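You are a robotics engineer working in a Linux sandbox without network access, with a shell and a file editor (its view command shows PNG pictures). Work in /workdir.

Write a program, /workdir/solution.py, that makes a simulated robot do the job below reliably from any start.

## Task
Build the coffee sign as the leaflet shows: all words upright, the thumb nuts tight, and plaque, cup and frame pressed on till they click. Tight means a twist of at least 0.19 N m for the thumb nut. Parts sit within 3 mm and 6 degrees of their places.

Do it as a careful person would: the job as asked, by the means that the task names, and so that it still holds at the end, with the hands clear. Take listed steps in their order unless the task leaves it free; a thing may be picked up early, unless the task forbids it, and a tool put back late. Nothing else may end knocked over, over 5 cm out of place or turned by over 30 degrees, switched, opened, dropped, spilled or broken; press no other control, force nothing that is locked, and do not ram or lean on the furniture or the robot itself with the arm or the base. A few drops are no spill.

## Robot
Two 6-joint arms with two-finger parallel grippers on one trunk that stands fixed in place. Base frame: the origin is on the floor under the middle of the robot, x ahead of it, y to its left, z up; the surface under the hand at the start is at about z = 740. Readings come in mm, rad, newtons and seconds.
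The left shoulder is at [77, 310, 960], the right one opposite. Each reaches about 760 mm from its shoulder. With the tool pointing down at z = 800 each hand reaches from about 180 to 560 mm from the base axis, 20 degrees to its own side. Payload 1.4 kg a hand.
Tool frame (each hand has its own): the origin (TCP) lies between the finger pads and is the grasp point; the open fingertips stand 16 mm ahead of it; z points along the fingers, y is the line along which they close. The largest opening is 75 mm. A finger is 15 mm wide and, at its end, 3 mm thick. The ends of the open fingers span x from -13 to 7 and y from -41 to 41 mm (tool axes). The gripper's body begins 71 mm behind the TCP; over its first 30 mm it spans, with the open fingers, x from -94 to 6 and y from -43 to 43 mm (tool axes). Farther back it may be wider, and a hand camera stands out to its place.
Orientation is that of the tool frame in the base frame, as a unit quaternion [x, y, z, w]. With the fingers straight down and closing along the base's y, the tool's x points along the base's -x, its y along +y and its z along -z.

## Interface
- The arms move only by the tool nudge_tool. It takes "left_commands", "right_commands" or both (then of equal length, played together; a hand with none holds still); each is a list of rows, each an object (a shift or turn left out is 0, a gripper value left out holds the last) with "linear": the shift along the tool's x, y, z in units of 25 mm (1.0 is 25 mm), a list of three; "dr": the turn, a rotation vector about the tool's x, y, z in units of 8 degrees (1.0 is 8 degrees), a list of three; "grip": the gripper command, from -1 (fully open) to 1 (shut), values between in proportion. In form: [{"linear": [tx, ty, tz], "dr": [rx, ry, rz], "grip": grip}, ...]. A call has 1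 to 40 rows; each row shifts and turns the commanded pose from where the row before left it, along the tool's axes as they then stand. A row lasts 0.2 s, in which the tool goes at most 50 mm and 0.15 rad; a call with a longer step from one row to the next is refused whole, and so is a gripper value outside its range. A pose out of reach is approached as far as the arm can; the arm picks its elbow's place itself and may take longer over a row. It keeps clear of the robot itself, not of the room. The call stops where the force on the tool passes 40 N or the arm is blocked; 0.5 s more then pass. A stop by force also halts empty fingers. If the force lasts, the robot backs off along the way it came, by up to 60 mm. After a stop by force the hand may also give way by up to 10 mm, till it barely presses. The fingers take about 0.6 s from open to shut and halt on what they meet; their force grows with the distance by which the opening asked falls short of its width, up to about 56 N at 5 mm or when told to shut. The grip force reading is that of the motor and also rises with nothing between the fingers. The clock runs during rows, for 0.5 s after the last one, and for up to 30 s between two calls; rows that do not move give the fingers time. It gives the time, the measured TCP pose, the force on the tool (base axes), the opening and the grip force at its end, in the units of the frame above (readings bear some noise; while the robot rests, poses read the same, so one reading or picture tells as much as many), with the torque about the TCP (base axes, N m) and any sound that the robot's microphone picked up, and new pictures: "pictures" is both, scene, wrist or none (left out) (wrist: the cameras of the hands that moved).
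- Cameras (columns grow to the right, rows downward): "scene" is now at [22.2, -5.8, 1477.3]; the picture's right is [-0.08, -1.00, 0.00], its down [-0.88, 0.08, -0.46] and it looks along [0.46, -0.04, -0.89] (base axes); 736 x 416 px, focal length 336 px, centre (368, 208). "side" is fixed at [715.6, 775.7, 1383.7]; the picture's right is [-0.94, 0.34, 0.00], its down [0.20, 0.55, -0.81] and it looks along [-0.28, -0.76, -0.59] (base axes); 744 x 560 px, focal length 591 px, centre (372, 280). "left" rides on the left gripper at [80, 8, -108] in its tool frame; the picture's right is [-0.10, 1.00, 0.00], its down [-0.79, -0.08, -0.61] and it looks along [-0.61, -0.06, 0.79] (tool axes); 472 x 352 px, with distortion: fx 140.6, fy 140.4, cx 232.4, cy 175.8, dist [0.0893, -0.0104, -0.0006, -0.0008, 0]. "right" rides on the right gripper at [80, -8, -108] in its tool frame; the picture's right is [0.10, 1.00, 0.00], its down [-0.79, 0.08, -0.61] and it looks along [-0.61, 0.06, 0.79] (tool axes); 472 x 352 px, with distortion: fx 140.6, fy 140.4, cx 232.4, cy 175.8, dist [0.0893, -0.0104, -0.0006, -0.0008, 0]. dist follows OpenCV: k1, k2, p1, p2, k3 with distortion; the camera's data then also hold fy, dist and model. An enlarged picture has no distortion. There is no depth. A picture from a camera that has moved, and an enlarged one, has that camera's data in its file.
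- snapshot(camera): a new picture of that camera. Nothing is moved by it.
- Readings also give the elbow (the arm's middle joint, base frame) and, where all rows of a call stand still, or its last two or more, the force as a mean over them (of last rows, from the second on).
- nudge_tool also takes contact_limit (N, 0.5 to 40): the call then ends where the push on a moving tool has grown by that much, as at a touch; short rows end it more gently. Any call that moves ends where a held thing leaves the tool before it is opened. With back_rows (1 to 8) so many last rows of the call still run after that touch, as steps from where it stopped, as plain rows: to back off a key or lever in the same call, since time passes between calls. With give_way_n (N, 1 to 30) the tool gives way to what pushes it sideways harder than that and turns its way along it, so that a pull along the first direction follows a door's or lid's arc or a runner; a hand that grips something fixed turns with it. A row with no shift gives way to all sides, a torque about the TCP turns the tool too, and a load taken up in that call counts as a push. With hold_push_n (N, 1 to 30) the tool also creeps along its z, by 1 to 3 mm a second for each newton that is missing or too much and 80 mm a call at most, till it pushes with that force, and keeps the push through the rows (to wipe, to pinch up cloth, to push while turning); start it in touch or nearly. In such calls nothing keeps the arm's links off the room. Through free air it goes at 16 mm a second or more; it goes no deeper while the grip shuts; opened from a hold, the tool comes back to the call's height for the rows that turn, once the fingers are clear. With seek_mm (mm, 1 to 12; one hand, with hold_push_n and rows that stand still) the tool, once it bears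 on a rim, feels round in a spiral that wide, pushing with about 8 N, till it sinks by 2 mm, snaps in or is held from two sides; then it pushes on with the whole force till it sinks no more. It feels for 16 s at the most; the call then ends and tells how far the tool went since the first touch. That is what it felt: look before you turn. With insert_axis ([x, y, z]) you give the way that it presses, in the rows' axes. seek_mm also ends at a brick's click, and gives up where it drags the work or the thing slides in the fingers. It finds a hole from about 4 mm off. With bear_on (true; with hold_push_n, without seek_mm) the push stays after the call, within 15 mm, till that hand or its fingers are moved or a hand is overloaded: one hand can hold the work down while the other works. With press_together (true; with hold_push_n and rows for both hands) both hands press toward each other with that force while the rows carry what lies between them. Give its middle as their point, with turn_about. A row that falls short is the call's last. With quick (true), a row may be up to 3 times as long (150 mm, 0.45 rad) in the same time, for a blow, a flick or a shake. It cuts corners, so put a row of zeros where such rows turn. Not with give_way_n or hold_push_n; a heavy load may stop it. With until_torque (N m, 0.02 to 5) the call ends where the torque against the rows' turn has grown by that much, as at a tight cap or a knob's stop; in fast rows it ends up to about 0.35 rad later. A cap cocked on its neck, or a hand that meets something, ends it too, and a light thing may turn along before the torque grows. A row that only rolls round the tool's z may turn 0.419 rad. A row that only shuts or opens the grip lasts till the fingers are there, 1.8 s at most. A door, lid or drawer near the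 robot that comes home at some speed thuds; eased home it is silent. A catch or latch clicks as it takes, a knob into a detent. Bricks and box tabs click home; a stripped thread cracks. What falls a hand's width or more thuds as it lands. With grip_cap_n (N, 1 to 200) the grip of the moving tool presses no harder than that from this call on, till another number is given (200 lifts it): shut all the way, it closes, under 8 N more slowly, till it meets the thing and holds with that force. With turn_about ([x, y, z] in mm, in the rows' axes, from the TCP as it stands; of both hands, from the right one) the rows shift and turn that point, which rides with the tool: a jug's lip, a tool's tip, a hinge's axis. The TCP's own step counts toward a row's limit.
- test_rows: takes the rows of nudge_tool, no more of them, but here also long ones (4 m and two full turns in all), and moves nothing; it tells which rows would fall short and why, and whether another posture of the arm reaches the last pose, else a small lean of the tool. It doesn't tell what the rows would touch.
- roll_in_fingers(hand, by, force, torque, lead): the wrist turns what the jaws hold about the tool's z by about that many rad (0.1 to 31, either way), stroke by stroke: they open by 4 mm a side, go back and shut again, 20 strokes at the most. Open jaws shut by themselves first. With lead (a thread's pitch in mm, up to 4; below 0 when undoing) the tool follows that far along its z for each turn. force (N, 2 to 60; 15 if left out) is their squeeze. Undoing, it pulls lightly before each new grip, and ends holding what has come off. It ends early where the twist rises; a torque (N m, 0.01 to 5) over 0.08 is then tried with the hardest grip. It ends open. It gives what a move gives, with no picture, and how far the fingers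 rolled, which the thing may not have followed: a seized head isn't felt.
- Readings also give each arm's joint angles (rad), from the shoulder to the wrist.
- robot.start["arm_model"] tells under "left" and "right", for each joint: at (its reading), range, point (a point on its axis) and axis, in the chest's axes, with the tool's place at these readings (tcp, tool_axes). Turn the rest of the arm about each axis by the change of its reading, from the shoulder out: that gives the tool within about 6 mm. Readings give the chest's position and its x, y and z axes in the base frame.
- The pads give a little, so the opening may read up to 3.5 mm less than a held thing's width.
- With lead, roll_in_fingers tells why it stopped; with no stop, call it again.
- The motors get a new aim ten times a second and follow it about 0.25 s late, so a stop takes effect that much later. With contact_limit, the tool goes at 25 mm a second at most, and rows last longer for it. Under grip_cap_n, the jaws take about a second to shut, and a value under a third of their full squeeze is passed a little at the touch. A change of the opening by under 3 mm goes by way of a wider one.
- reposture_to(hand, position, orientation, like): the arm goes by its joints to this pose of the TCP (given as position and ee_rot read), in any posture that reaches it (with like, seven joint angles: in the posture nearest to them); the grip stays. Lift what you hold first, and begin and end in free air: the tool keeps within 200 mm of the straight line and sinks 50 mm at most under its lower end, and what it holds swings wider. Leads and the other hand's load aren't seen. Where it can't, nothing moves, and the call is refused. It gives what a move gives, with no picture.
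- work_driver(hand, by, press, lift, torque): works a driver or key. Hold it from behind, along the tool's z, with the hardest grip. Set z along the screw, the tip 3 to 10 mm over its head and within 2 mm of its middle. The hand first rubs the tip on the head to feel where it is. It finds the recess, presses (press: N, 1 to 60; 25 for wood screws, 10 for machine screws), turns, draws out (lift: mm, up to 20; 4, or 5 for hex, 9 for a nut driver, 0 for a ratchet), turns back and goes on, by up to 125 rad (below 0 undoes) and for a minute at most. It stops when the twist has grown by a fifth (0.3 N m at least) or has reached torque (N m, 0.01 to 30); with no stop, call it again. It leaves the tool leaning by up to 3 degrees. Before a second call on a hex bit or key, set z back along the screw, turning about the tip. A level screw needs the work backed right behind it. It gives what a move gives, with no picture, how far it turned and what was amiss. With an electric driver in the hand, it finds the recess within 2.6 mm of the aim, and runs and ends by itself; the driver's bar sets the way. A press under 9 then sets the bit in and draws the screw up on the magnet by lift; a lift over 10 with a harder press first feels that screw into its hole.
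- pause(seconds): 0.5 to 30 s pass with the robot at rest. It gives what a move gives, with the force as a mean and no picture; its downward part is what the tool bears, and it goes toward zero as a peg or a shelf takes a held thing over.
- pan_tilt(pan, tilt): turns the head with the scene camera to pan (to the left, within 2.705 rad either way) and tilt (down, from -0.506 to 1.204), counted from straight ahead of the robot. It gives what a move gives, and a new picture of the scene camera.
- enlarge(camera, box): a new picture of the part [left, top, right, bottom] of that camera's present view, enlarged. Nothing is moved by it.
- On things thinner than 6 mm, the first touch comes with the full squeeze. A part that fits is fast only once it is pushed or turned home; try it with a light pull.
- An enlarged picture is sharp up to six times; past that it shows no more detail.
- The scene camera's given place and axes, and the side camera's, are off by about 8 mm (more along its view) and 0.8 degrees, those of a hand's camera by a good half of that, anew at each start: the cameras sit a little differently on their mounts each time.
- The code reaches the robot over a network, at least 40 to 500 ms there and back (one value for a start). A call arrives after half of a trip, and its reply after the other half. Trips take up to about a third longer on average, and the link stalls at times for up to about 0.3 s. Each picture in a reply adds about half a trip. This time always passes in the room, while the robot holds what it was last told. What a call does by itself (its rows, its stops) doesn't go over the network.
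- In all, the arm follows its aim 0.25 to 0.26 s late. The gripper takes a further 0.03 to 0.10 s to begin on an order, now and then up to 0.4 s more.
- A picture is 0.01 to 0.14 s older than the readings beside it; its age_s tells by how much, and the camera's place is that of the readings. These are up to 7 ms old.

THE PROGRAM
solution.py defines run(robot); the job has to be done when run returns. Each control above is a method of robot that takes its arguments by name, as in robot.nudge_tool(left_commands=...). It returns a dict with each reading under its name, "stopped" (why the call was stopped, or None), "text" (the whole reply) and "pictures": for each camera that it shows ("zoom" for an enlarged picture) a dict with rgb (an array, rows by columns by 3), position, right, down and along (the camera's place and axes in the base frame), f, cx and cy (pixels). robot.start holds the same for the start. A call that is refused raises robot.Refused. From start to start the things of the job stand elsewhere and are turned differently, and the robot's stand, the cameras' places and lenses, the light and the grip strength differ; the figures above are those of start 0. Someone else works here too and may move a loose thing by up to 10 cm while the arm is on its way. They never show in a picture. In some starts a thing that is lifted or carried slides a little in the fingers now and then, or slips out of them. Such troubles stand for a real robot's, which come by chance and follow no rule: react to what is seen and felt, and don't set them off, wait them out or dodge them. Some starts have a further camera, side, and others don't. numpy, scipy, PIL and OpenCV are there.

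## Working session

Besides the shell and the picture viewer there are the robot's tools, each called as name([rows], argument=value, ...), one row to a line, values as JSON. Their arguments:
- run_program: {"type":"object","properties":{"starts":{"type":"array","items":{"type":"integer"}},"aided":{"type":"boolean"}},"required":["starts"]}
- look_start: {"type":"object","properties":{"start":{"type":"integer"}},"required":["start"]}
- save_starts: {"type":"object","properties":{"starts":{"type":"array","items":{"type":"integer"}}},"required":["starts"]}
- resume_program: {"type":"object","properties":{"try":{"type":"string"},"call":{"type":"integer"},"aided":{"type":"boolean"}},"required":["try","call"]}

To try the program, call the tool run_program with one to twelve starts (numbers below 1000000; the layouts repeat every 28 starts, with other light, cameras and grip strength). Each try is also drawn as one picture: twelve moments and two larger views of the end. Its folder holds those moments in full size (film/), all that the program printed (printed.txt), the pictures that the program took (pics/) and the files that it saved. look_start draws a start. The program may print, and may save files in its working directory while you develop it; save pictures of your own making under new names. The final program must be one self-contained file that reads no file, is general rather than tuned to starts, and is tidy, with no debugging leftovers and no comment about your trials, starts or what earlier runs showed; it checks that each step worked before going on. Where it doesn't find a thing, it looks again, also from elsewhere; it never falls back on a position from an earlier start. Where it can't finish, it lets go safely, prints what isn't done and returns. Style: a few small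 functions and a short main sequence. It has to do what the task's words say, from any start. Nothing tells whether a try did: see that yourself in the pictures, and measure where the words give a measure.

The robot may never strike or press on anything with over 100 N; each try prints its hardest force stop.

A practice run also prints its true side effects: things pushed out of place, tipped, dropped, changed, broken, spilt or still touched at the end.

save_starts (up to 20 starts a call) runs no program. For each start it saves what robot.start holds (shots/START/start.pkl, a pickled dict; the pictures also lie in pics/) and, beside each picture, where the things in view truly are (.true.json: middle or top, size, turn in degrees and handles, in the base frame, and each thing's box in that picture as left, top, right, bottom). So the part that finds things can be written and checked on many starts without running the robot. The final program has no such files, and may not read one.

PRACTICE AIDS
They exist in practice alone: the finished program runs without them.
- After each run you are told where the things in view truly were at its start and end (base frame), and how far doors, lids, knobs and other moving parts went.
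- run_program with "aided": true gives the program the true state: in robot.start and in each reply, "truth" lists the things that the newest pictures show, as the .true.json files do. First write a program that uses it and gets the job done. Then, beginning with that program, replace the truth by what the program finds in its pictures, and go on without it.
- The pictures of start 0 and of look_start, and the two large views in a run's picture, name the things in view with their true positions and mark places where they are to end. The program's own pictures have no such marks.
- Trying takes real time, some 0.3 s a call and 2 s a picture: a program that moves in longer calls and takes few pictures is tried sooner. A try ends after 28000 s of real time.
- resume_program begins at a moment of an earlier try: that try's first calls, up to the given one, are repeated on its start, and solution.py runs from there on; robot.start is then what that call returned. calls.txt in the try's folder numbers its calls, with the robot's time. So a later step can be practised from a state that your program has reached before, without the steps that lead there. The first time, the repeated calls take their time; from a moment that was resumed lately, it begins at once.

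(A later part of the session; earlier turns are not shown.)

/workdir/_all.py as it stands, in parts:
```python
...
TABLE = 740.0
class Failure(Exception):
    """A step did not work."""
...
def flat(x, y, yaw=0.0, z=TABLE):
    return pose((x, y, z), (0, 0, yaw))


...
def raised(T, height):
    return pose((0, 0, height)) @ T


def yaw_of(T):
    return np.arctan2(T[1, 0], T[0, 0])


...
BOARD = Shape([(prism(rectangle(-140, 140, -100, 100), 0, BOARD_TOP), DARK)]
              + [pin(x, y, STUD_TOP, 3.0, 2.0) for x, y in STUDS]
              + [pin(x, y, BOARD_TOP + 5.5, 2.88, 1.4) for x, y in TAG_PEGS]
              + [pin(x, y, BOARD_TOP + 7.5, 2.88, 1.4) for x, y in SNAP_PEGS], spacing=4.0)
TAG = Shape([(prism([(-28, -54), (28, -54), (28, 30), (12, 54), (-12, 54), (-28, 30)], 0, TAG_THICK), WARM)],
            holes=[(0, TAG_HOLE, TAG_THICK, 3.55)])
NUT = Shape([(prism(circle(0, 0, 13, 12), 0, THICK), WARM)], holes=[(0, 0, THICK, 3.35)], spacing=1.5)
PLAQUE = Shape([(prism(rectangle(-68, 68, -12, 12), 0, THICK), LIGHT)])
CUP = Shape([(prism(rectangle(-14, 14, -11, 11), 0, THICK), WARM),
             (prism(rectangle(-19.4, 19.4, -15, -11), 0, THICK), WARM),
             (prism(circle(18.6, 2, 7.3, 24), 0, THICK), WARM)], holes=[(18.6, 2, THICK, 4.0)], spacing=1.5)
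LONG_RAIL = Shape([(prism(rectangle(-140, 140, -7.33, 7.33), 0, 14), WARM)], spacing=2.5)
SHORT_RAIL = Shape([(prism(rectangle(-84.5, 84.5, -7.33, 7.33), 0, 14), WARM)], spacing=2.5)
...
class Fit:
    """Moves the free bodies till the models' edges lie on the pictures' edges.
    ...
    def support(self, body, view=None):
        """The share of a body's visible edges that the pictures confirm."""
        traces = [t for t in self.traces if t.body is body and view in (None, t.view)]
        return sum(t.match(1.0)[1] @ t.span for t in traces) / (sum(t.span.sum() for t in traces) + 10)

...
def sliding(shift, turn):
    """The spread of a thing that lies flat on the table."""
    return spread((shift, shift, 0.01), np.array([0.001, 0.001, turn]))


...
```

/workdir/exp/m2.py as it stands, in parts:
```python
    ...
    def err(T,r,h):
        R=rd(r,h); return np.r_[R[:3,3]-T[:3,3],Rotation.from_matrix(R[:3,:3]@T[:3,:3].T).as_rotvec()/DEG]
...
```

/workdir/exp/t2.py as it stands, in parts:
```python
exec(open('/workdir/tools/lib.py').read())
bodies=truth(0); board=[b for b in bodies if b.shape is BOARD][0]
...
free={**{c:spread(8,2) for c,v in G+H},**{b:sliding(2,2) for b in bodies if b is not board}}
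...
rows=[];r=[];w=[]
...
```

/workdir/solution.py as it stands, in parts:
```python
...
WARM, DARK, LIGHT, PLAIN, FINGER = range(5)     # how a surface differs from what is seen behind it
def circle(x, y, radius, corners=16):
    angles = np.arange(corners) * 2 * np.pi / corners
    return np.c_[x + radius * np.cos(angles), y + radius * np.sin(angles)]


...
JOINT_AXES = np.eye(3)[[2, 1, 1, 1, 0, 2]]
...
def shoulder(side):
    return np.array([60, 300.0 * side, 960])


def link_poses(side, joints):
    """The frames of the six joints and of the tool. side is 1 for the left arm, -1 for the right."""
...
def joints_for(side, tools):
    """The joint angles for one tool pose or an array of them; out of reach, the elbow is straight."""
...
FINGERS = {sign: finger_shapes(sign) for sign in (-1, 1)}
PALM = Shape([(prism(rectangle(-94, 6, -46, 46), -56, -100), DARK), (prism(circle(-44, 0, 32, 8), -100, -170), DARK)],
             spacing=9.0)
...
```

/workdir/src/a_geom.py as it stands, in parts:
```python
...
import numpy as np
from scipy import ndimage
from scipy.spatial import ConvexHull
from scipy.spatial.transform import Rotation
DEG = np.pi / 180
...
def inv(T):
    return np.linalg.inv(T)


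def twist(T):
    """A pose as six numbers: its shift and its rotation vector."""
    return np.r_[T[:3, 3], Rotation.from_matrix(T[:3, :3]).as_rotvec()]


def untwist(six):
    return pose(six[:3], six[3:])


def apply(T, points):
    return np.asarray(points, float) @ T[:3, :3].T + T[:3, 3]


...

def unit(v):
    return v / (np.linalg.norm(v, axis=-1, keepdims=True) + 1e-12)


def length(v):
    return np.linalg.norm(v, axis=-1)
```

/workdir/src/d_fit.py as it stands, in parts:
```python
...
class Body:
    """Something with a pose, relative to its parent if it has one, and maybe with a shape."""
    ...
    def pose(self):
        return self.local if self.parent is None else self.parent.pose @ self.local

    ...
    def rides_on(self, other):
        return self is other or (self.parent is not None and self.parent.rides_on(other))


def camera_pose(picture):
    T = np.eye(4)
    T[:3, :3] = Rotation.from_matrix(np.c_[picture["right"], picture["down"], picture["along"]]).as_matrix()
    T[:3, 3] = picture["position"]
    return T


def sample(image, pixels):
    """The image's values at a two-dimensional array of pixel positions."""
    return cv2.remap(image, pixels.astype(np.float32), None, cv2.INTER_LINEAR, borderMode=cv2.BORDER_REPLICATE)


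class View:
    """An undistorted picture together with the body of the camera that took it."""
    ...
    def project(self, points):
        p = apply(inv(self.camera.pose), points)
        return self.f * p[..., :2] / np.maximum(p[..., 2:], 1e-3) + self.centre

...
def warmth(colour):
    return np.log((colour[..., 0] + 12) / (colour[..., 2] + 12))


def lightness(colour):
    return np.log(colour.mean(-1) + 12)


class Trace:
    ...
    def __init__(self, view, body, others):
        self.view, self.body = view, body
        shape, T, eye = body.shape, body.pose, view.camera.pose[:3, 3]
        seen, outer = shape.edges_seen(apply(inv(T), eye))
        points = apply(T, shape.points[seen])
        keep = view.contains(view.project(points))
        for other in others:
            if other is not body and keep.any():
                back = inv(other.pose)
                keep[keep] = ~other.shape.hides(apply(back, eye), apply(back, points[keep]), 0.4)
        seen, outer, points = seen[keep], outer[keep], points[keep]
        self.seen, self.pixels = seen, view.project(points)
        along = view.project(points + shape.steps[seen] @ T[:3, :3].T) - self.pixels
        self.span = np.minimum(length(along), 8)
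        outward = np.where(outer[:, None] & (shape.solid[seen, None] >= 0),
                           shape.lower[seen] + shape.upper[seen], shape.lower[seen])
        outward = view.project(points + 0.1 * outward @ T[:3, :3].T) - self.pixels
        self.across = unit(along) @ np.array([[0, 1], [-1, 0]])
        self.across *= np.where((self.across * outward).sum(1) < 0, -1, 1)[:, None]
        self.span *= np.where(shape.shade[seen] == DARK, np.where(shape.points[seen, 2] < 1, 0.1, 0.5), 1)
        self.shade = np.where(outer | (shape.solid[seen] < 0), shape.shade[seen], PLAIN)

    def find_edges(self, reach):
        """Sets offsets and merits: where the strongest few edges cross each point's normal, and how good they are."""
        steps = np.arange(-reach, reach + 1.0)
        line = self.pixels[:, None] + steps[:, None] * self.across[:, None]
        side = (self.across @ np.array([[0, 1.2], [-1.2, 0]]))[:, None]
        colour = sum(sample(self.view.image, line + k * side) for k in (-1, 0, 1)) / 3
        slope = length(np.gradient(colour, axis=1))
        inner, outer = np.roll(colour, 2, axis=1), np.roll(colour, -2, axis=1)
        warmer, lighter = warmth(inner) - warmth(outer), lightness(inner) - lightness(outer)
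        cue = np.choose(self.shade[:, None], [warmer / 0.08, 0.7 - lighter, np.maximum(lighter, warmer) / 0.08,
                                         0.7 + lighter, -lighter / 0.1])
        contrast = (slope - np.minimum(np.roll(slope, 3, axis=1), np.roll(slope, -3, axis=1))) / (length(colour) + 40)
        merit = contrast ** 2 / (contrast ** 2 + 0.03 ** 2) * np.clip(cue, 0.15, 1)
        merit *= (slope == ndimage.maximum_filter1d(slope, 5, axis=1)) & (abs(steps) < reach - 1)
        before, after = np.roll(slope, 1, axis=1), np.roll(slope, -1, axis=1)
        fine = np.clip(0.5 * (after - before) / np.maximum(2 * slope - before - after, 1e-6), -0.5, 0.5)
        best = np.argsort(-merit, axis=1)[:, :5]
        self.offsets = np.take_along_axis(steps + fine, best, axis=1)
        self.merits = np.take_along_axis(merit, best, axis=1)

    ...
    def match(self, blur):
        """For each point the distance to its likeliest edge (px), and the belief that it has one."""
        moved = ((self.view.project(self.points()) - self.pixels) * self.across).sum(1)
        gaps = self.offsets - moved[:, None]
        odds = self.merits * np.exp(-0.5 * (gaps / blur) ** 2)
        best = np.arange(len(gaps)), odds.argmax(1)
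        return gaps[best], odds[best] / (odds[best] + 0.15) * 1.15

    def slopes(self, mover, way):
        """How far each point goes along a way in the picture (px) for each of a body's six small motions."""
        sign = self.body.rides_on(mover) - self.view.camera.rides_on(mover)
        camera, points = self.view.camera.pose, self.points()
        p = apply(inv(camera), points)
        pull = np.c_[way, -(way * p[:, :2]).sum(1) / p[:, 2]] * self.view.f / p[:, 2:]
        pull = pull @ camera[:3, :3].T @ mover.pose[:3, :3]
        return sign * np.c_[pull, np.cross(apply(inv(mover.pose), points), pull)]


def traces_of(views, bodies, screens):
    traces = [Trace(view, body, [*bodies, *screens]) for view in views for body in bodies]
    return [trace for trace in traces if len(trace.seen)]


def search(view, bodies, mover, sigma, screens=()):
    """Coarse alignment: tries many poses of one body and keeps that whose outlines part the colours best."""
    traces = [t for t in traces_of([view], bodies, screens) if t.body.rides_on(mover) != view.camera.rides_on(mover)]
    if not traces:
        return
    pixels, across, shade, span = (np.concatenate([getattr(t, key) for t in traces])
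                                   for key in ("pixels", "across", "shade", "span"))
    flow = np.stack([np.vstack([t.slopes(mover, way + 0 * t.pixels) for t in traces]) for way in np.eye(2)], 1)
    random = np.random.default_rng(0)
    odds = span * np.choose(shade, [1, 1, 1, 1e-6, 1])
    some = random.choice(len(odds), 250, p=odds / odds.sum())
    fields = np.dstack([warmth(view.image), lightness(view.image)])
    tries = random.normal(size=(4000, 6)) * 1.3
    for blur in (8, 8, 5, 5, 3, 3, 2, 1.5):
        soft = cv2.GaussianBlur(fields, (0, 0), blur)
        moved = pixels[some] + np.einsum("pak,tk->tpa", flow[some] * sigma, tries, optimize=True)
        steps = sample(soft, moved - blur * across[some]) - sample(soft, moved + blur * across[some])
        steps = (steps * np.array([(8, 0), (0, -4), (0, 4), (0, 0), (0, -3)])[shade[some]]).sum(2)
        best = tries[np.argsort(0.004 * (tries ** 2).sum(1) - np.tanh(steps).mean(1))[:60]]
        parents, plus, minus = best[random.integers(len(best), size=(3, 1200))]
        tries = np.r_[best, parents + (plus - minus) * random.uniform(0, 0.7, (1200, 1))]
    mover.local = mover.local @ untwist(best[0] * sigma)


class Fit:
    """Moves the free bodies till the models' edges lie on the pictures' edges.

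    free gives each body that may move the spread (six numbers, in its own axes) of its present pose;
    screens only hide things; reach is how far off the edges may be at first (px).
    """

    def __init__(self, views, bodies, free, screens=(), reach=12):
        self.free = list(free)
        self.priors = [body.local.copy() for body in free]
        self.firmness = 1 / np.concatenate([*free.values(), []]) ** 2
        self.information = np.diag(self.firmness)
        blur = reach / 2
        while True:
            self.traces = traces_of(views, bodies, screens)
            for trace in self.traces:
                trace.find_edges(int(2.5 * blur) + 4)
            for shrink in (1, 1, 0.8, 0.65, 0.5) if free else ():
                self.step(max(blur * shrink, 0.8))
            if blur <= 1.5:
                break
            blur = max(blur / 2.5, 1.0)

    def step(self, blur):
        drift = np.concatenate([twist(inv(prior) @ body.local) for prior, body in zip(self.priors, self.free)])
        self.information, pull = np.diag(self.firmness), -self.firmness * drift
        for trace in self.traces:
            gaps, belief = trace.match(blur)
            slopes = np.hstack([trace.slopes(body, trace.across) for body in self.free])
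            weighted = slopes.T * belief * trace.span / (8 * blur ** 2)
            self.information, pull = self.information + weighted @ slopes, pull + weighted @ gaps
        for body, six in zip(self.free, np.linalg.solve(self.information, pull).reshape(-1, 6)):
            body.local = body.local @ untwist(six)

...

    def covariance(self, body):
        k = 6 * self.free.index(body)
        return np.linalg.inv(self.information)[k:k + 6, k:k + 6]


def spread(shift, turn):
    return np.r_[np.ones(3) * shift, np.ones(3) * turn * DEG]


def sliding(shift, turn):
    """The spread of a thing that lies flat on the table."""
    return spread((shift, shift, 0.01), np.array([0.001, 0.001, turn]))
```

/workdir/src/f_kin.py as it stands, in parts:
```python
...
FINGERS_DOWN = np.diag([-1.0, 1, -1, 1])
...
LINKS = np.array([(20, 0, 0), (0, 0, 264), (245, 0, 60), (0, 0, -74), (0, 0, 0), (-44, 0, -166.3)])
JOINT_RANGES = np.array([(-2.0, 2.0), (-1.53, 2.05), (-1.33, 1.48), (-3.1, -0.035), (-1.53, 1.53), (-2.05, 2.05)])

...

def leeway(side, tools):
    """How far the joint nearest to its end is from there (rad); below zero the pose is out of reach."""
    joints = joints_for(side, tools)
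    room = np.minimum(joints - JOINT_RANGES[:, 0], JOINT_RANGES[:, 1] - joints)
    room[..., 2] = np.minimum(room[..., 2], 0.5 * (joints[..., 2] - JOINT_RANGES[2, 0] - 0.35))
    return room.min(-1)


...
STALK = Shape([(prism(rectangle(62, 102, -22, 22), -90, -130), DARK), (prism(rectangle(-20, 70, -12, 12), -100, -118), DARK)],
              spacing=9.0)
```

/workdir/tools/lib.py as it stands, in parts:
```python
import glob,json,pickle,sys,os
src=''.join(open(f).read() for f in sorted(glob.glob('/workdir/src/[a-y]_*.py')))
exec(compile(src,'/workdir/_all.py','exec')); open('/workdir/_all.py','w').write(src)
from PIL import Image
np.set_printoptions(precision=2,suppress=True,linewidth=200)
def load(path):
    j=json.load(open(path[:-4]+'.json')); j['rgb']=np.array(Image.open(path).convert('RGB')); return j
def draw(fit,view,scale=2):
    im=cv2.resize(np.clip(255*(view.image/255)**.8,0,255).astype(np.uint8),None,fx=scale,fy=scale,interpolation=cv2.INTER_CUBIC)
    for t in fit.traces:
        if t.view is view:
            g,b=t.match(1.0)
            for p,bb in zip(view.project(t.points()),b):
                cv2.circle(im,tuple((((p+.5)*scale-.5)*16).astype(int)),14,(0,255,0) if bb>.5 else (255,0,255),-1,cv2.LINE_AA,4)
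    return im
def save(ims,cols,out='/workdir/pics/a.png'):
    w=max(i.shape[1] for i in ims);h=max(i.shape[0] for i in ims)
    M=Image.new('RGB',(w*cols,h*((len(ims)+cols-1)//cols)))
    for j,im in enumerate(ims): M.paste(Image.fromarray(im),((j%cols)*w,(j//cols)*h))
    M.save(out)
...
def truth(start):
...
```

```bash
cd /workdir && python3 - <<'E'
import re
s=open('src/a_geom.py').read()
s=s.replace("from scipy import ndimage\n","from scipy import linalg, ndimage\n")
s=s.replace('''def unit(v):''','''def adjoint(T):
    """Takes a small motion from the axes of a pose to the axes that the pose is given in."""
    R = T[:3, :3]
    return np.block([[R, np.cross(T[:3, 3], R.T).T], [0 * R, R]])


def unit(v):''')
open('src/a_geom.py','w').write(s)
s=open('src/d_fit.py').read()
s=s.replace('''        cue = np.choose(self.shade[:, None], [warmer / 0.08, 0.7 - lighter, np.maximum(lighter, warmer) / 0.08,
                                         0.7 + lighter, -lighter / 0.1])''','''        cue = np.choose(self.shade[:, None],
                        [warmer / 0.08, 0.7 - lighter, np.maximum(lighter, warmer) / 0.08, 0.7 + lighter, 1])''')
s=s.replace('''        self.shade = np.where(outer |''','''        self.span *= outer | (shape.shade[seen] != FINGER)
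        self.shade = np.where(outer |''')
s=s.replace('''        camera, points = self.view.camera.pose, self.points()
''','''        if not sign:
            return np.zeros((len(way), 6))
        camera, points = self.view.camera.pose, self.points()
''')
a=s.index('def search('); b=s.index('class Fit')
s=s[:a]+'''def search(view, bodies, mover, doubt, screens=()):
    """Coarse alignment: tries many poses of one body and keeps that whose outlines part the colours best."""
    traces = [t for t in traces_of([view], bodies, screens) if t.body.rides_on(mover) != view.camera.rides_on(mover)]
    if not traces:
        return
    pixels, across, shade, span = (np.concatenate([getattr(t, key) for t in traces])
                                   for key in ("pixels", "across", "shade", "span"))
    flow = np.stack([np.vstack([t.slopes(mover, way + 0 * t.pixels) for t in traces]) for way in np.eye(2)], 1)
    random, root = np.random.default_rng(0), np.linalg.cholesky(doubt)
    odds = span * (shade != PLAIN) + 1e-6
    some = random.choice(len(odds), 250, p=odds / odds.sum())
    fields = np.dstack([warmth(view.image), lightness(view.image)])
    tries = random.normal(size=(4000, 6)) * 1.3
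    for blur in (8, 8, 5, 5, 3, 3, 2, 1.5):
        soft = cv2.GaussianBlur(fields, (0, 0), blur)
        moved = pixels[some] + np.einsum("pak,tk->tpa", flow[some] @ root, tries, optimize=True)
        steps = sample(soft, moved - blur * across[some]) - sample(soft, moved + blur * across[some])
        steps = np.tanh((steps * np.float32([(8, 0), (0, -4), (0, 4), (0, 0), (0, 4)])[shade[some]]).sum(2))
        scores = np.where(shade[some] == FINGER, abs(steps), steps).mean(1) - 0.004 * (tries ** 2).sum(1)
        best = tries[np.argsort(-scores)[:60]]
        parents, plus, minus = best[random.integers(len(best), size=(3, 1200))]
        tries = np.r_[best, parents + (plus - minus) * random.uniform(0, 0.7, (1200, 1))]
    mover.local = mover.local @ untwist(root @ best[0])


'''+s[b:]
s=s.replace("the spread (six numbers, in its own axes)","the covariance (in its own axes)")
s=s.replace('''        self.firmness = 1 / np.concatenate([*free.values(), []]) ** 2
        self.information = np.diag(self.firmness)
''','''        self.information = self.firmness = linalg.block_diag(*map(inv, free.values()))
''')
s=s.replace("np.diag(self.firmness), -self.firmness * drift","self.firmness, -self.firmness @ drift")
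s=s.replace('''    return np.r_[np.ones(3) * shift, np.ones(3) * turn * DEG]''','''    """The covariance of a pose that may be off by so many mm and degrees."""
    return np.diag(np.r_[np.ones(3) * shift, np.ones(3) * turn * DEG] ** 2)''')
s=s.replace('''    return spread((shift, shift, 0.01), np.array([0.001, 0.001, turn]))''','''    return spread((shift, shift, 0.001), (0.0001, 0.0001, turn))''')
s=s.replace('''    def covariance(self, body):''','''    def extent(self, body):
        """How long a body's visible edges are in the pictures (px)."""
        return sum(t.span.sum() for t in self.traces if t.body is body)

    def covariance(self, body):''')
open('src/d_fit.py','w').write(s)
E
cat > src/g_arm.py <<'E'
# ---------------------------------------------------------------- cameras and arms

class Camera(Body):
    def __init__(self, robot, name, picture, local, parent=None):
        super().__init__(local, parent=parent, name=name)
        self.robot, self.f = robot, picture["f"]
        self.centre, self.size = np.array([picture["cx"], picture["cy"]]), np.array(picture["rgb"].shape[1::-1])

    def enlarge(self, rays):
        """An enlarged view that holds these directions, each given as (right, down) per unit of depth."""
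        pixels = np.clip(self.f * np.array(rays) + self.centre, 0, self.size)
        size = self.size * max(*np.ptp(pixels, axis=0) / self.size, 1 / 6)
        low = np.clip((pixels.min(0) + pixels.max(0) - size) / 2, 0, self.size - size)
        box = [round(edge) for edge in (*low, *(low + size))]
        return View(self.robot.enlarge(camera=self.name, box=box)["pictures"]["zoom"], self)

    def view_of(self, points, margin):
        """An enlarged view that holds these points, with a margin in mm."""
        p = apply(inv(self.pose), points)
        return self.enlarge(np.vstack([(p[:, :2] + m) / np.maximum(p[:, 2:], 20) for m in (-margin, margin)]))


class Arm:
    """One arm: its readings, what pictures have told about their errors, and its moves.

    tool.pose is where the tool truly is, read is where the robot thinks it is, aim is where it was told to go.
    """

    def __init__(self, robot, hand):
        self.robot, self.hand, self.side = robot, hand, 1 if hand == "left" else -1
        self.errors = np.zeros(18)      # of the joints' zeros, the shoulder's pose and the tool's pose
        self.doubt = linalg.block_diag(np.eye(6) * (2 * DEG) ** 2, spread(9, 0.9), spread(1.5, 0.6))
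        self.play, self.lag = np.eye(4), np.eye(4)
        self.tool = Body(np.eye(4))
        self.jaws = {sign: Body(np.eye(4), parent=self.tool) for sign in FINGERS}
        self.tips, self.hull = ([Body(np.eye(4), FINGERS[sign][k], jaw) for sign, jaw in self.jaws.items()]
                                for k in (0, 1))
        self.hull += [Body(np.eye(4), PALM, self.tool), *self.tips]
        self.take(robot.start)
        self.aim, self.held, self.parked = self.read, None, False
        picture = robot.start["pictures"][hand]
        self.camera = Camera(robot, hand, picture, inv(self.read) @ camera_pose(picture), self.tool)

    def take(self, reply):
        position, turn, self.opening, self.force, self.torque = (
            np.array(reply[f"{self.hand}_{key}"]) for key in ("position", "ee_rot", "opening", "ft_force", "ft_torque"))
        self.reply, self.read = reply, pose(position, Rotation.from_quat(turn).as_rotvec())
        self.tool.local = self.links()[-1] @ self.play
        for sign, jaw in self.jaws.items():
            jaw.local = pose((0, sign * self.opening / 2, 0))

    def footing(self):
        place = pose(shoulder(self.side))
        return place @ untwist(self.errors[6:12]) @ inv(place)

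    def links(self):
        """Where the joints and the tool truly are, as far as the errors are known."""
        frames = link_poses(self.side, joints_for(self.side, self.read) + self.errors[:6])
        return self.footing() @ np.array([*frames[:-1], frames[-1] @ untwist(self.errors[12:])])

    def reading_at(self, target):
        joints = joints_for(self.side, inv(self.footing()) @ target @ inv(untwist(self.errors[12:]) @ self.play))
        return link_poses(self.side, joints - self.errors[:6])[-1]

    def forecast(self):
        """How the tool's pose depends on the errors, and its covariance."""
        *joints, tool = self.links()
        slopes = np.column_stack([*(adjoint(inv(tool) @ joint)[:, 3:] @ axis for joint, axis in zip(joints, JOINT_AXES)),
                                  adjoint(inv(tool) @ pose(shoulder(self.side))), np.eye(6)])
        return slopes, slopes @ self.doubt @ slopes.T + spread(0.9, 0.2)

    def learn(self, covariance):
        """Improves the errors from the tool's pose as a picture has just set it."""
        seen, (slopes, expected) = self.tool.local, self.forecast()
        gain = self.doubt @ slopes.T @ inv(expected)
        self.errors = self.errors + gain @ twist(inv(self.links()[-1]) @ seen)
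        self.doubt = self.doubt - gain @ (expected - covariance) @ gain.T

    def send(self, rows, **options):
        """Plays rows; tells whether they ran to their end."""
        for first in range(0, len(rows), 40):
            self.take(self.robot.nudge_tool(**{self.hand + "_commands": rows[first:first + 40]}, **options))
            if self.reply["stopped"]:
                note("STOP", self.reply["stopped"])  #DEV
                self.aim = self.read
                return False
        return True

    def follow(self, aims, **options):
        steps = [twist(inv(a) @ b) for a, b in itertools.pairwise([self.aim, *aims])]
        self.aim, self.parked = aims[-1], False
        return self.send([{"linear": (s[:3] / 25).tolist(), "dr": (s[3:] / (8 * DEG)).tolist()} for s in steps],
                         **options)

    def glide(self, target, pace=10.0, **options):
        """Moves the tool along a straight line, by pace mm a row."""
        way = twist(inv(self.aim) @ self.reading_at(target) @ self.lag)
        count = int(max(length(way[:3]) / pace, length(way[3:]) / 0.1)) + 1
        return self.follow([self.aim @ untwist(way * (k + 1) / count) for k in range(count)], **options)

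    def trim(self, target):
        """Makes later moves allow for a part of what the tool now misses the target by."""
        self.lag = self.lag @ untwist(0.55 * twist(inv(self.tool.pose) @ target))

    def settle(self, target, tolerance=0.4):
        """Brings the tool to a target in free air, against the friction of the joints."""
        for _ in range(8):
            self.glide(target)
            miss = twist(inv(self.tool.pose) @ target)
            off = (self.tool.pose - target)[:3, 3] * (1, 1, 0.5)
            if length(off) < tolerance and length(miss[3:]) < 0.8 * tolerance * DEG:
                break
            self.trim(target)

    def open_to(self, width):
        self.send([{"grip": float(np.clip(1 - width / 37.5, -1, 1))}])


E
cat > tools/dev.py <<'E'
# ---- dev helpers
import pickle,time,os
np.set_printoptions(precision=2,suppress=True,linewidth=200)
_LOG=[None,0,time.time()]
def note(*a):
    if _LOG[0] is None: _LOG[0]=open('log.txt','a')
    print(*[round(float(x),2) if isinstance(x,(float,np.floating)) else x for x in a],file=_LOG[0],flush=True)
def tw(T):
    t=twist(T); t[3:]/=DEG; return t
def draw(fit,view,scale=2):
    im=cv2.resize(np.clip(255*(view.image/255)**.8,0,255).astype(np.uint8),None,fx=scale,fy=scale,interpolation=cv2.INTER_CUBIC)
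    for t in fit.traces:
        if t.view is view:
            g,b=t.match(1.0)
            for p,bb in zip(view.project(t.points()),b):
                cv2.circle(im,tuple(np.clip(((p+.5)*scale-.5)*16,-1e6,1e6).astype(int)),14,(0,255,0) if bb>.5 else (255,0,255),-1,cv2.LINE_AA,4)
    return im
def shot(fit,views,tag):
    os.makedirs('dbg',exist_ok=True); _LOG[1]+=1
    for k,v in enumerate(views): cv2.imwrite(f'dbg/{_LOG[1]:03d}{"abcdefghijklmnop"[k]}.jpg',draw(fit,v)[...,::-1])
    return f'#{_LOG[1]}'
def extra(reply):
    return ' | '.join(l for l in reply['text'].split('\n') if not l.startswith(('time_s','left_','right_','chest','head pan','left joints','right joints','truth')))
# ---- end dev


E
cat > tools/build.py <<'E'
import glob,sys
# usage: build.py [--final] [main files]
args=[a for a in sys.argv[1:] if a!='--final']; final='--final' in sys.argv
files=sorted(glob.glob('/workdir/src/[a-y]_*.py'))
if not final: files.insert(1,'/workdir/tools/dev.py')
src=''.join(open(f).read() for f in files+(args or ['/workdir/src/z_main.py']))
if final: src=''.join(l for l in src.splitlines(True) if '#DEV' not in l)
compile(src,'solution.py','exec'); open('/workdir/solution.py','w').write(src); print(len(src.splitlines()),'lines')
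E
python3 - <<'E'
s=open('/workdir/tools/lib.py').read()
s=s.replace("src=''.join(open(f).read() for f in sorted(glob.glob('/workdir/src/[a-y]_*.py')))","_f=sorted(glob.glob('/workdir/src/[a-y]_*.py')); _f.insert(1,'/workdir/tools/dev.py'); src=''.join(open(f).read() for f in _f)")
a=s.index('def draw'); b=s.index('def save'); s=s[:a]+s[b:]
s=s.replace("from PIL","_LOG[0]=sys.stdout\nfrom PIL")
open('/workdir/tools/lib.py','w').write(s)
E
cat exp/t2.py; python3 -c "
import pickle
L=pickle.load(open('/workdir/runs/005_start0/log.pkl','rb')); print(type(L),len(L))"; cat runs/005_start0/calls.txt | cut -c1-200; cat runs/005_start0/pics/004_zoom.json
```

```text
exec(open('/workdir/tools/lib.py').read())
bodies=truth(0); board=[b for b in bodies if b.shape is BOARD][0]
def group(files):
    pics=[load(f) for f in files]; cam=Body(camera_pose(pics[0])); cam.C0=cam.pose
    return cam,[View(p,cam) for p in pics]
P='runs/003_start0/pics/%03d_zoom.png'; Q='runs/004_start0/pics/%03d_zoom.png'
G=[group(sorted(glob.glob('runs/005_start0/pics/*zoom.png'))),group([P%i for i in range(9,14)]),group([P%i for i in range(14,21)])]
for cam,v in G: 
    if cam is G[2][0]: Fit(v[:1],bodies,{cam:spread(8,.8)},reach=60)
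    Fit(v,bodies,{cam:spread(8,.8)},reach=50);Fit(v,bodies,{cam:spread(8,.8)},reach=20); print(tw(inv(cam.C0)@cam.pose))
H=[group([Q%i for i in ii]) for ii in ([61],[66],[71],[76],[80],[85,87,88,89])]
ims=[]
for cam,v in H:
    import time;t=time.time();search(v[0],bodies,cam,spread(8,2.5));print(time.time()-t);Fit(v[:1],bodies,{cam:spread(8,3)},reach=8);f=Fit(v,bodies,{cam:spread(8,3)},reach=8); 
    print(cam.pose[:3,3]-cam.C0[:3,3],tw(cam.pose@inv(cam.C0))[3:],f.support(board),np.sqrt(np.diag(f.covariance(cam)))*[1,1,1,57,57,57]); ims.append(draw(f,v[0],1))
save(ims,3)
views=sum((v for c,v in G+H),[])
free={**{c:spread(8,2) for c,v in G+H},**{b:sliding(2,2) for b in bodies if b is not board}}
f=Fit(views,bodies,free,reach=8)
# shape parameters
par={}
def add(n,sh,fn): par[n]=(sh,fn)
ex,ey,ez=np.eye(3)
c=lambda m:m[:,None]*1.0
pins=np.array(STUDS+TAG_PEGS+SNAP_PEGS)
for k in range(18):
    add(f'pin{pins[k]}x',BOARD,lambda p,s,k=k:c(s==k+1)*ex); add(f'pin{pins[k]}y',BOARD,lambda p,s,k=k:c(s==k+1)*ey)
rad=lambda p,s:np.c_[unit(p[:,:2]-pins[s-1]),0*s]
add('boardtop',BOARD,lambda p,s:c(abs(p[:,2]-BOARD_TOP)<.01)*ez)
for n,a,b in (('stud',1,3),('tagpeg',4,6),('peg',7,18)):
    add(n+'top',BOARD,lambda p,s,a=a,b=b:c((s>=a)&(s<=b)&(p[:,2]>BOARD_TOP+1))*ez); add(n+'r',BOARD,lambda p,s,a=a,b=b:c((s>=a)&(s<=b))*rad(p,s))
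for n,sh in (('tag',TAG),('plaque',PLAQUE),('long',LONG_RAIL),('short',SHORT_RAIL),('nut',NUT)):
    m=sh.corners.max(0)
    for i,e in enumerate((ex,ey,ez)): add(n+'xyz'[i],sh,lambda p,s,e=e,m=m,i=i:c((s>=0)|(i==2))*p/m*e)
add('tagchamf',TAG,lambda p,s:c((s>=0)&(p[:,1]>30.1)&(p[:,1]<53.9))*ey)
add('taghole y',TAG,lambda p,s:c(s<0)*ey); add('taghole r',TAG,lambda p,s:c(s<0)*unit((p-[0,TAG_HOLE,0])*[1,1,0]))
add('nuthole r',NUT,lambda p,s:c(s<0)*unit(p*[1,1,0]))
add('cupx',CUP,lambda p,s:c(s==0)*p/14*ex);add('cupy',CUP,lambda p,s:c(s==0)*p/11*ey)
for k in (0,1,2): add(f'cupz{k}',CUP,lambda p,s,k=k:c(s%3==k)*p/14*ez)
add('sauc x0',CUP,lambda p,s:c((s==1)&(p[:,0]<0))*ex);add('sauc x1',CUP,lambda p,s:c((s==1)&(p[:,0]>0))*ex);add('sauc y0',CUP,lambda p,s:c((s==1)&(p[:,1]<-13))*ey);add('sauc y1',CUP,lambda p,s:c((s==1)&(p[:,1]>-13))*ey)
add('hx',CUP,lambda p,s:c(s%3==2)*ex);add('hy',CUP,lambda p,s:c(s%3==2)*ey);add('hr',CUP,lambda p,s:c(s==2)*unit((p-[19,2,0])*[1,1,0]));add('hri',CUP,lambda p,s:c(s==-1)*unit((p-[19,2,0])*[1,1,0]))
rows=[];r=[];w=[]
kinds={id(c):k for k,(c,v) in zip([0,0,1]+[2]*6,G+H)}
for t in f.traces:
    g,b=t.match(1.5); sh=t.body.shape; s=t.slopes(t.body,t.across)[:,:3]
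    cols=[(s*fn(sh.points[t.seen],sh.solid[t.seen])).sum(1) if S is sh else 0*g for S,fn in par.values()]
    intr=np.zeros((len(g),9)); k=kinds[id(t.view.camera)]
    intr[:,3*k]=((t.pixels-t.view.centre)*t.across).sum(1)/100; intr[:,3*k+1:3*k+3]=t.across
    rows.append(np.c_[np.array(cols).T,intr,np.hstack([t.slopes(x,t.across) for x in free])]); r.append(g); w.append(b*np.minimum(t.span,8)/8/.25)
A=np.vstack(rows);r=np.concatenate(r);w=np.concatenate(w)
Hs=(A.T*w)@A+np.diag(np.r_[np.ones(len(par)+9)*.1,f.firmness]); x=np.linalg.solve(Hs,(A.T*w)@r); sd=np.sqrt(np.diag(np.linalg.inv(Hs)))
print('; '.join(f'{n} {a:.2f}±{b:.2f}' for n,a,b in zip(list(par)+[a+b for a in ('scene','side','hand') for b in ('f%','cx','cy')],x,sd)))
<class 'list'> 8
1 1.3 s reposture_to
2 3.4 s reposture_to
3 4.8 s pan_tilt
4 5.2 s enlarge
5 5.6 s enlarge
6 6.0 s enlarge
7 6.4 s enlarge
8 6.8 s enlarge
9 7.2 s enlarge
{"position": [27.3, -0.1, 1481.9], "right": [-0.0008, -1.0, 0.0], "down": [-0.8564, 0.0007, -0.5163], "along": [0.5163, -0.0004, -0.8564], "f": 1225.5, "cx": 980.1, "cy": 368.3, "age_s": 0.025}
```

```bash
cd /workdir && python3 - <<'E'
s=open('src/f_kin.py').read()
s=s.replace('''def leeway(side, tools):
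    """How far the joint nearest to its end is from there (rad); below zero the pose is out of reach."""
    joints = joints_for(side, tools)
    room = np.minimum(joints - JOINT_RANGES[:, 0], JOINT_RANGES[:, 1] - joints)
    room[..., 2] = np.minimum(room[..., 2], 0.5 * (joints[..., 2] - JOINT_RANGES[2, 0] - 0.35))
    return room.min(-1)
''','''def leeway(joints):
    """How far the joint nearest to its end is from there; below zero the pose is out of reach."""
    return np.minimum(joints - JOINT_RANGES[:, 0], JOINT_RANGES[:, 1] - joints).min(-1)
''').replace("(-1.33, 1.48)","(-1.05, 1.48)")
s+='''def hand_points(opening):
    """Points all over the hand, in the tool's axes."""
    fingers = [shape.points[::every] + (0, sign * opening / 2, 0)
               for sign, shapes in FINGERS.items() for shape, every in zip(shapes, (4, 1))]
    return np.vstack([*fingers, PALM.points[::3], STALK.points[::2]])


class Grips:
    """The ways to hold a thing between upright pads: tool poses in the thing's axes, and what each costs."""

    def __init__(self, width, places, yaws, clearance=2.0):
        self.width, self.poses, self.costs = width, [], []
        for place, yaw, lean in itertools.product(places, yaws, (28, 22, 12, 0, -10, -20, -29, -37, -44)):
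            tool = pose(turn=(0, lean * DEG, 0)) @ FINGERS_DOWN @ pose((0, 0, -11))
            lowest = apply(tool, FINGERS[1][0].corners)[:, 2].min()
            self.poses.append(flat(*place, yaw * DEG, clearance - lowest) @ tool)
            self.costs.append((lean / 25) ** 2 + (length(np.subtract(place, places[0])) / 35) ** 2)
        self.poses, self.costs = np.array(self.poses), np.array(self.costs)


def along(*offsets):
    return [(0, 0)] + [(sign * offset, 0) for offset in offsets for sign in (-1, 1)]


GRIPS = {TAG: Grips(56, [(0, y) for y in (0, 20, -20, -40)], (-90, 90)),
         NUT: Grips(25.1, along(), range(15, 360, 30)),
         PLAQUE: Grips(24, along(25, 50), (0, 180)),
         CUP: Grips(26, [(0, -2)], (0, 180)),
         LONG_RAIL: Grips(14.7, along(30, 60, 90), (0, 180)),
         SHORT_RAIL: Grips(14.7, along(30, 60), (0, 180))}


'''
open('src/f_kin.py','w').write(s)
s=open('src/g_arm.py').read()
s=s.replace('''    def reading_at(self, target):
        joints = joints_for(self.side, inv(self.footing()) @ target @ inv(untwist(self.errors[12:]) @ self.play))
        return link_poses(self.side, joints - self.errors[:6])[-1]
''','''    def joints_at(self, targets):
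        """What the joints read when the tool truly is at a pose, or at each of an array of poses."""
        tools = inv(self.footing()) @ targets @ inv(untwist(self.errors[12:]) @ self.play)
        return joints_for(self.side, tools) - self.errors[:6]

    def aim_for(self, target):
        return link_poses(self.side, self.joints_at(target))[-1] @ self.lag
''').replace("self.reading_at(target) @ self.lag","self.aim_for(target)")
s=s.replace('''        self.doubt = self.doubt - gain @ (expected - covariance) @ gain.T
''','''        self.doubt = self.doubt - gain @ (expected - covariance) @ gain.T
        self.play = inv(self.links()[-1]) @ seen
''')
s=s.replace('''    def trim(self''','''    def route(self, corners):
        """Aims, one for each row, that lead straight through these sets of joint angles."""
        aims = []
        for a, b in itertools.pairwise(corners):
            rough = [link_poses(self.side, joints)[-1] for joints in np.linspace(a, b, 6)]
            steps = np.array([twist(inv(p) @ q) for p, q in itertools.pairwise(rough)])
            count = int(5 * max(length(steps[:, :3]).max() / 36, length(steps[:, 3:]).max() / 0.13)) + 1
            aims += [link_poses(self.side, joints)[-1] for joints in np.linspace(a, b, count + 1)[1:]]
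        return aims

    def trim(self''')
open('src/g_arm.py','w').write(s)
E
cat > src/h_map.py <<'E'
# ---------------------------------------------------------------- the table from above

CELL, MAP_CORNER, MAP_SIZE = 2.0, np.array([0.0, -800.0]), (480, 800)
HOVER = 48.0        # a height over the table that clears all of the kit


def cells(points):
    """The index, into a map of the table, of the cells under some points."""
    index = np.clip(((points[..., :2] - MAP_CORNER) / CELL).round().astype(int), 0, np.subtract(MAP_SIZE, 1))
    return index[..., 0], index[..., 1]


def stamp(grid, points, value):
    """Sets the cells within the convex hull of some points."""
    rows, columns = cells(points)
    cv2.fillConvexPoly(grid, cv2.convexHull(np.int32([columns, rows]).T.copy()), float(value))


def grown(grid, margin):
    size = 2 * round(margin / CELL) + 1
    return cv2.dilate(grid, cv2.getStructuringElement(cv2.MORPH_ELLIPSE, (size, size)))


def headroom(heights, poses, points):
    """For each of an array of poses, how far points that ride on it stay above a map of heights."""
    places = points @ np.swapaxes(poses[..., :3, :3], -1, -2) + poses[..., None, :3, 3]
    return (places[..., 2] - heights[cells(places)]).min(-1)


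E
cat > src/k_bench.py <<'E'
# ---------------------------------------------------------------- keeping track of things

WIDE = [(-1.25, -1.2), (1.25, 0.66)]       # the part of a hand camera's view that shows the table
IN_HAND = spread(1.5, 2.0)


class Bench:
    """The arms, the things on the table, and where they are."""

    def __init__(self, robot):
        self.robot, self.arms = robot, [Arm(robot, "left"), Arm(robot, "right")]
        self.things, self.board, self.head = [], None, None
        self.fixtures = np.full(MAP_SIZE, TABLE, np.float32)    # heights of what is not part of the kit
        self.tabletop = np.zeros(MAP_SIZE, bool)

    def heights(self, without=None):
        grid = np.full(MAP_SIZE, TABLE, np.float32)
        solids = [apply(thing.pose, corners) for thing in self.things for corners in thing.shape.solids
                  if thing is not without]
        for corners in sorted(solids, key=lambda c: c[:, 2].max()):
            stamp(grid, corners, corners[:, 2].max())
        return np.maximum(grid, self.fixtures)

    def travel(self, arm, target):
        """Takes a hand to a pose, drawn in and lifted as far as it takes to clear everything on the way."""
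        arm.play, arm.lag = np.eye(4), np.eye(4)
        heights, points = grown(self.heights(without=arm.held), 16), hand_points(arm.opening)
        if arm.held:
            points = np.r_[points, apply(arm.held.local, arm.held.shape.points[::4])]
        start, end = joints_for(arm.side, arm.aim), arm.joints_at(target)
        routes = []
        for draw in np.arange(0.05, 0.8, 0.1):
            over = np.clip([start, end] + draw * np.array([0, -1, 0.4, 0.6, 0, 0]), *(JOINT_RANGES + (0.02, -0.02)).T)
            room = headroom(heights, np.array(arm.route(np.linspace(*over, 12))), points).min()
            routes.append((room, over))
            if room > 40:
                break
        if not arm.follow(arm.route([start, *max(routes, key=lambda route: route[0])[1], end])):
            raise Failure(f"the {arm.hand} arm was stopped on its way")

    def park(self, arm):
        if not arm.parked:
            self.travel(arm, flat(135, 505 * arm.side, 70 * DEG * arm.side, 990) @ FINGERS_DOWN)
            arm.parked = True

    def visit(self, arm, target):
        """Takes a hand to a pose with the other one out of the way."""
        self.park(self.arms[arm is self.arms[0]])
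        self.travel(arm, target)

    def look(self, arm, doubts=(), close_ups=()):
        """Fits the hand and all things to the hand's camera. doubts: covariances of the things that may be off."""
        views = [arm.camera.enlarge(WIDE)] + [arm.camera.view_of(points, 10) for points in close_ups]
        doubt = arm.forecast()[1]
        before = arm.tool.pose  #DEV
        if np.trace(doubt[:3, :3]) > 12:
            for share in (1, 0.3):
                search(views[0], self.things, arm.tool, share * doubt, arm.hull)
        free = {thing: sliding(0.5, 0.5) for thing in self.things if thing.parent is None}
        fit = Fit(views, self.things, {**free, **dict(doubts), arm.tool: doubt}, arm.hull, reach=7)
        arm.learn(fit.covariance(arm.tool))
        note(" look", arm.hand, shot(fit, views, "look"), tw(inv(before) @ arm.tool.pose), " ".join(f"{t.name}:{fit.support(t):.2f}" for t in self.things if fit.extent(t) > 80 and (fit.support(t) < 0.6 or t in dict(doubts))))  #DEV
        return fit

    def calibrate(self, arm):
        """Finds where the camera sits on the hand, from the fingertips, and then how the arm's readings err."""
        x, y = self.board.pose[:2, 3]
        stands = [flat(0.3 * x + ahead, 0.3 * y + aside * arm.side, yaw * DEG * arm.side, TABLE + height) @ FINGERS_DOWN
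                  for ahead, aside, yaw, height in [(220, 260, 0, 110), (320, 200, -95, 100), (200, 30, -10, 120)]]
        views = []
        for stand in stands:
            self.visit(arm, stand)
            views.append(arm.camera.view_of(np.vstack([apply(t.pose, t.shape.corners) for t in arm.tips]), 14))
        given, trials = arm.camera.local, []
        for view in views:
            arm.camera.local = given
            search(view, arm.tips, arm.camera, spread(4, 0.01))
            fit = Fit(views, arm.tips, {arm.camera: spread(4, 0.01)}, arm.hull, reach=4)
            trials.append((sum(map(fit.support, arm.tips)), arm.camera.local))
            note("mount", shot(fit, views, "m"), trials[-1][0], (arm.camera.local - given)[:3, 3])  #DEV
        arm.camera.local = max(trials, key=lambda trial: trial[0])[1]
        for stand in reversed(stands):
            self.visit(arm, stand)
            self.look(arm)


E
cat > src/m_plan.py <<'E'
# ---------------------------------------------------------------- choosing hands and grips

SPARE_OPENING = 9.0


def reach_costs(bench, grips, places):
    """What it costs to hold a thing at each of some places, by each arm (rows) and each grip (columns)."""
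    tools = places[..., None, :, :] @ grips.poses
    room = np.stack([np.minimum(leeway(arm.joints_at(tools)), leeway(arm.joints_at(raised(tools, HOVER))))
                     for arm in bench.arms], -2)
    return np.where(room > 0.04, grips.costs + (np.maximum(0.3 - room, 0) / 0.15) ** 2, np.inf)


def grip_costs(bench, thing, places):
    """As reach_costs, with more where the hand comes near other things."""
    grips, heights = GRIPS[thing.shape], bench.heights(without=thing)
    tools, points = places[..., None, :, :] @ grips.poses, hand_points(grips.width + SPARE_OPENING)
    crowding = sum(cost * (headroom(grown(heights, margin), tools, points) < 0.5)
                   for margin, cost in ((0, 100), (2, 4), (6, 1)))
    return reach_costs(bench, grips, places) + crowding[..., None, :]


def free_spots(bench, thing, keep_clear=None):
    """Poses on the table at which a thing can lie with room around it."""
    taken = np.uint8((bench.heights(without=thing) > TABLE + 1) | ~bench.tabletop)
    if keep_clear is not None:
        stamp(taken, keep_clear, 1)
    room = CELL * cv2.distanceTransform(1 - taken, cv2.DIST_L2, 3)
    places = MAP_CORNER + CELL * 8 * np.argwhere(room[::8, ::8] > 18)
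    turns = np.array([flat(0, 0, yaw) for yaw in np.arange(0, 1 if thing.shape is NUT else 360, 22.5) * DEG])
    spots = (np.array([flat(x, y, z=0) for x, y in places])[:, None] @ turns).reshape(-1, 4, 4)
    gaps = headroom(TABLE - room, spots, thing.shape.points[thing.shape.points[:, 2] == 0][::3])
    return spots[gaps > 8], (np.maximum(25 - gaps[gaps > 8], 0) / 12) ** 2


def cheapest(bench, thing, costs):
    """The arm and the grip with the least cost."""
    arm, grip = np.unravel_index(costs.argmin(), costs.shape)
    if costs[arm, grip] > 90:
        raise Failure(f"no hand can get at the {thing.name}")
    return bench.arms[arm], GRIPS[thing.shape].poses[grip]


def stopover(bench, thing, goal, keep_clear=None):
    """The best spot to lay a thing down on its way to a goal: the cost of the whole way, that of the first leg, the spot."""
    here, there = grip_costs(bench, thing, thing.pose), 3 * grip_costs(bench, thing, goal)
    spots, tightness = free_spots(bench, thing, keep_clear)

    def whole_way(costs):
        onward = np.minimum((costs + there).min((1, 2)), 60 + np.minimum(costs.min(2), 10).sum(1))
        return (here + costs).min((1, 2)) + onward + tightness

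    near = np.argsort(whole_way(reach_costs(bench, GRIPS[thing.shape], spots)))[:120]
    spots, tightness = spots[near], tightness[near]
    costs = grip_costs(bench, thing, spots)
    best = whole_way(costs).argmin()
    return whole_way(costs)[best], here + costs[best], spots[best]


E
cat > exp/t7.py <<'E'
exec(open('/workdir/tools/lib.py').read())
class R: pass
for st in range(28):
    r=R(); r.start=pickle.load(open(f'shots/{st}/start.pkl','rb')); b=Bench(r); b.things=truth(st); out=[]
    for t in b.things:
        if t.shape is BOARD: b.board=t; continue
        c=grip_costs(b,t,t.pose); d=min(length(t.pose[:2,3]-shoulder(s)[:2]) for s in (1,-1))
        if c.min()>1.5:
            g=GRIPS[t.shape].poses[c.min(0).argmin()]
            out.append(f'{t.name[:9]} {t.pose[0,3]:.0f},{t.pose[1,3]:.0f} d{d:.0f} c{c.min():.1f} l{np.arcsin(g[2,0])/DEG:.0f}')
    print(st,b.board.pose[:2,3],round(yaw_of(b.board.pose)/DEG),out)
E
OMP_NUM_THREADS=1 python3 exp/t7.py
```

```text
0 [504. -41.] -84 ['thumb nut 714,333 d655 c3.1 l-44']
1 [ 479. -144.] 97 ['letter ta 660,227 d604 c1.7 l-29']
2 [534.  -1.] -89 ['letter ta 657,428 d611 c1.8 l-29']
3 [561. -63.] -98 ['short fra 656,-391 d603 c2.1 l-29', 'thumb nut 690,199 d638 c3.1 l-44']
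4 [488.   8.] -91 []
5 [543. -41.] -87 ['short fra 665,-394 d612 c2.2 l-37']
6 [506.  35.] -90 []
7 [500. -37.] -91 []
8 [444.  61.] -96 []
9 [578. -49.] -87 ['short fra 685,-381 d630 c2.9 l-37']
10 [557.  72.] -93 ['letter ta 704,435 d658 cinf l28']
11 [471.  18.] -82 []
12 [528. -33.] -78 ['letter ta 601,348 d543 cinf l28']
13 [520. -71.] -94 []
14 [536.  42.] -103 ['thumb nut 663,359 d606 c2.2 l-37']
15 [ 585. -137.] -77 []
16 [ 501. -129.] -94 ['letter ta 653,202 d601 c2.2 l-37']
17 [548. -87.] -97 ['letter ta 693,278 d633 c3.4 l-44', 'short fra 708,-440 d663 c3.5 l-37']
18 [547. -78.] -94 ['short fra 610,-472 d576 c2.1 l-29']
19 [556.  50.] -94 ['letter ta 653,366 d597 cinf l28', 'thumb nut 632,464 d595 c1.6 l-29']
20 [ 514. -141.] -83 []
21 [530.   4.] -93 []
22 [552.  11.] -86 ['thumb nut 673,476 d638 c3.1 l-44']
23 [482. -75.] -89 ['letter ta 675,247 d617 c2.2 l-29']
24 [578. -25.] -83 ['short fra 719,-438 d673 c6.0 l-44']
25 [ 556. -123.] -89 ['letter ta 640,114 d609 c2.8 l-37', 'short fra 655,-413 d606 c2.1 l-29']
26 [454. -37.] -85 []
27 [482.  57.] 89 []
```

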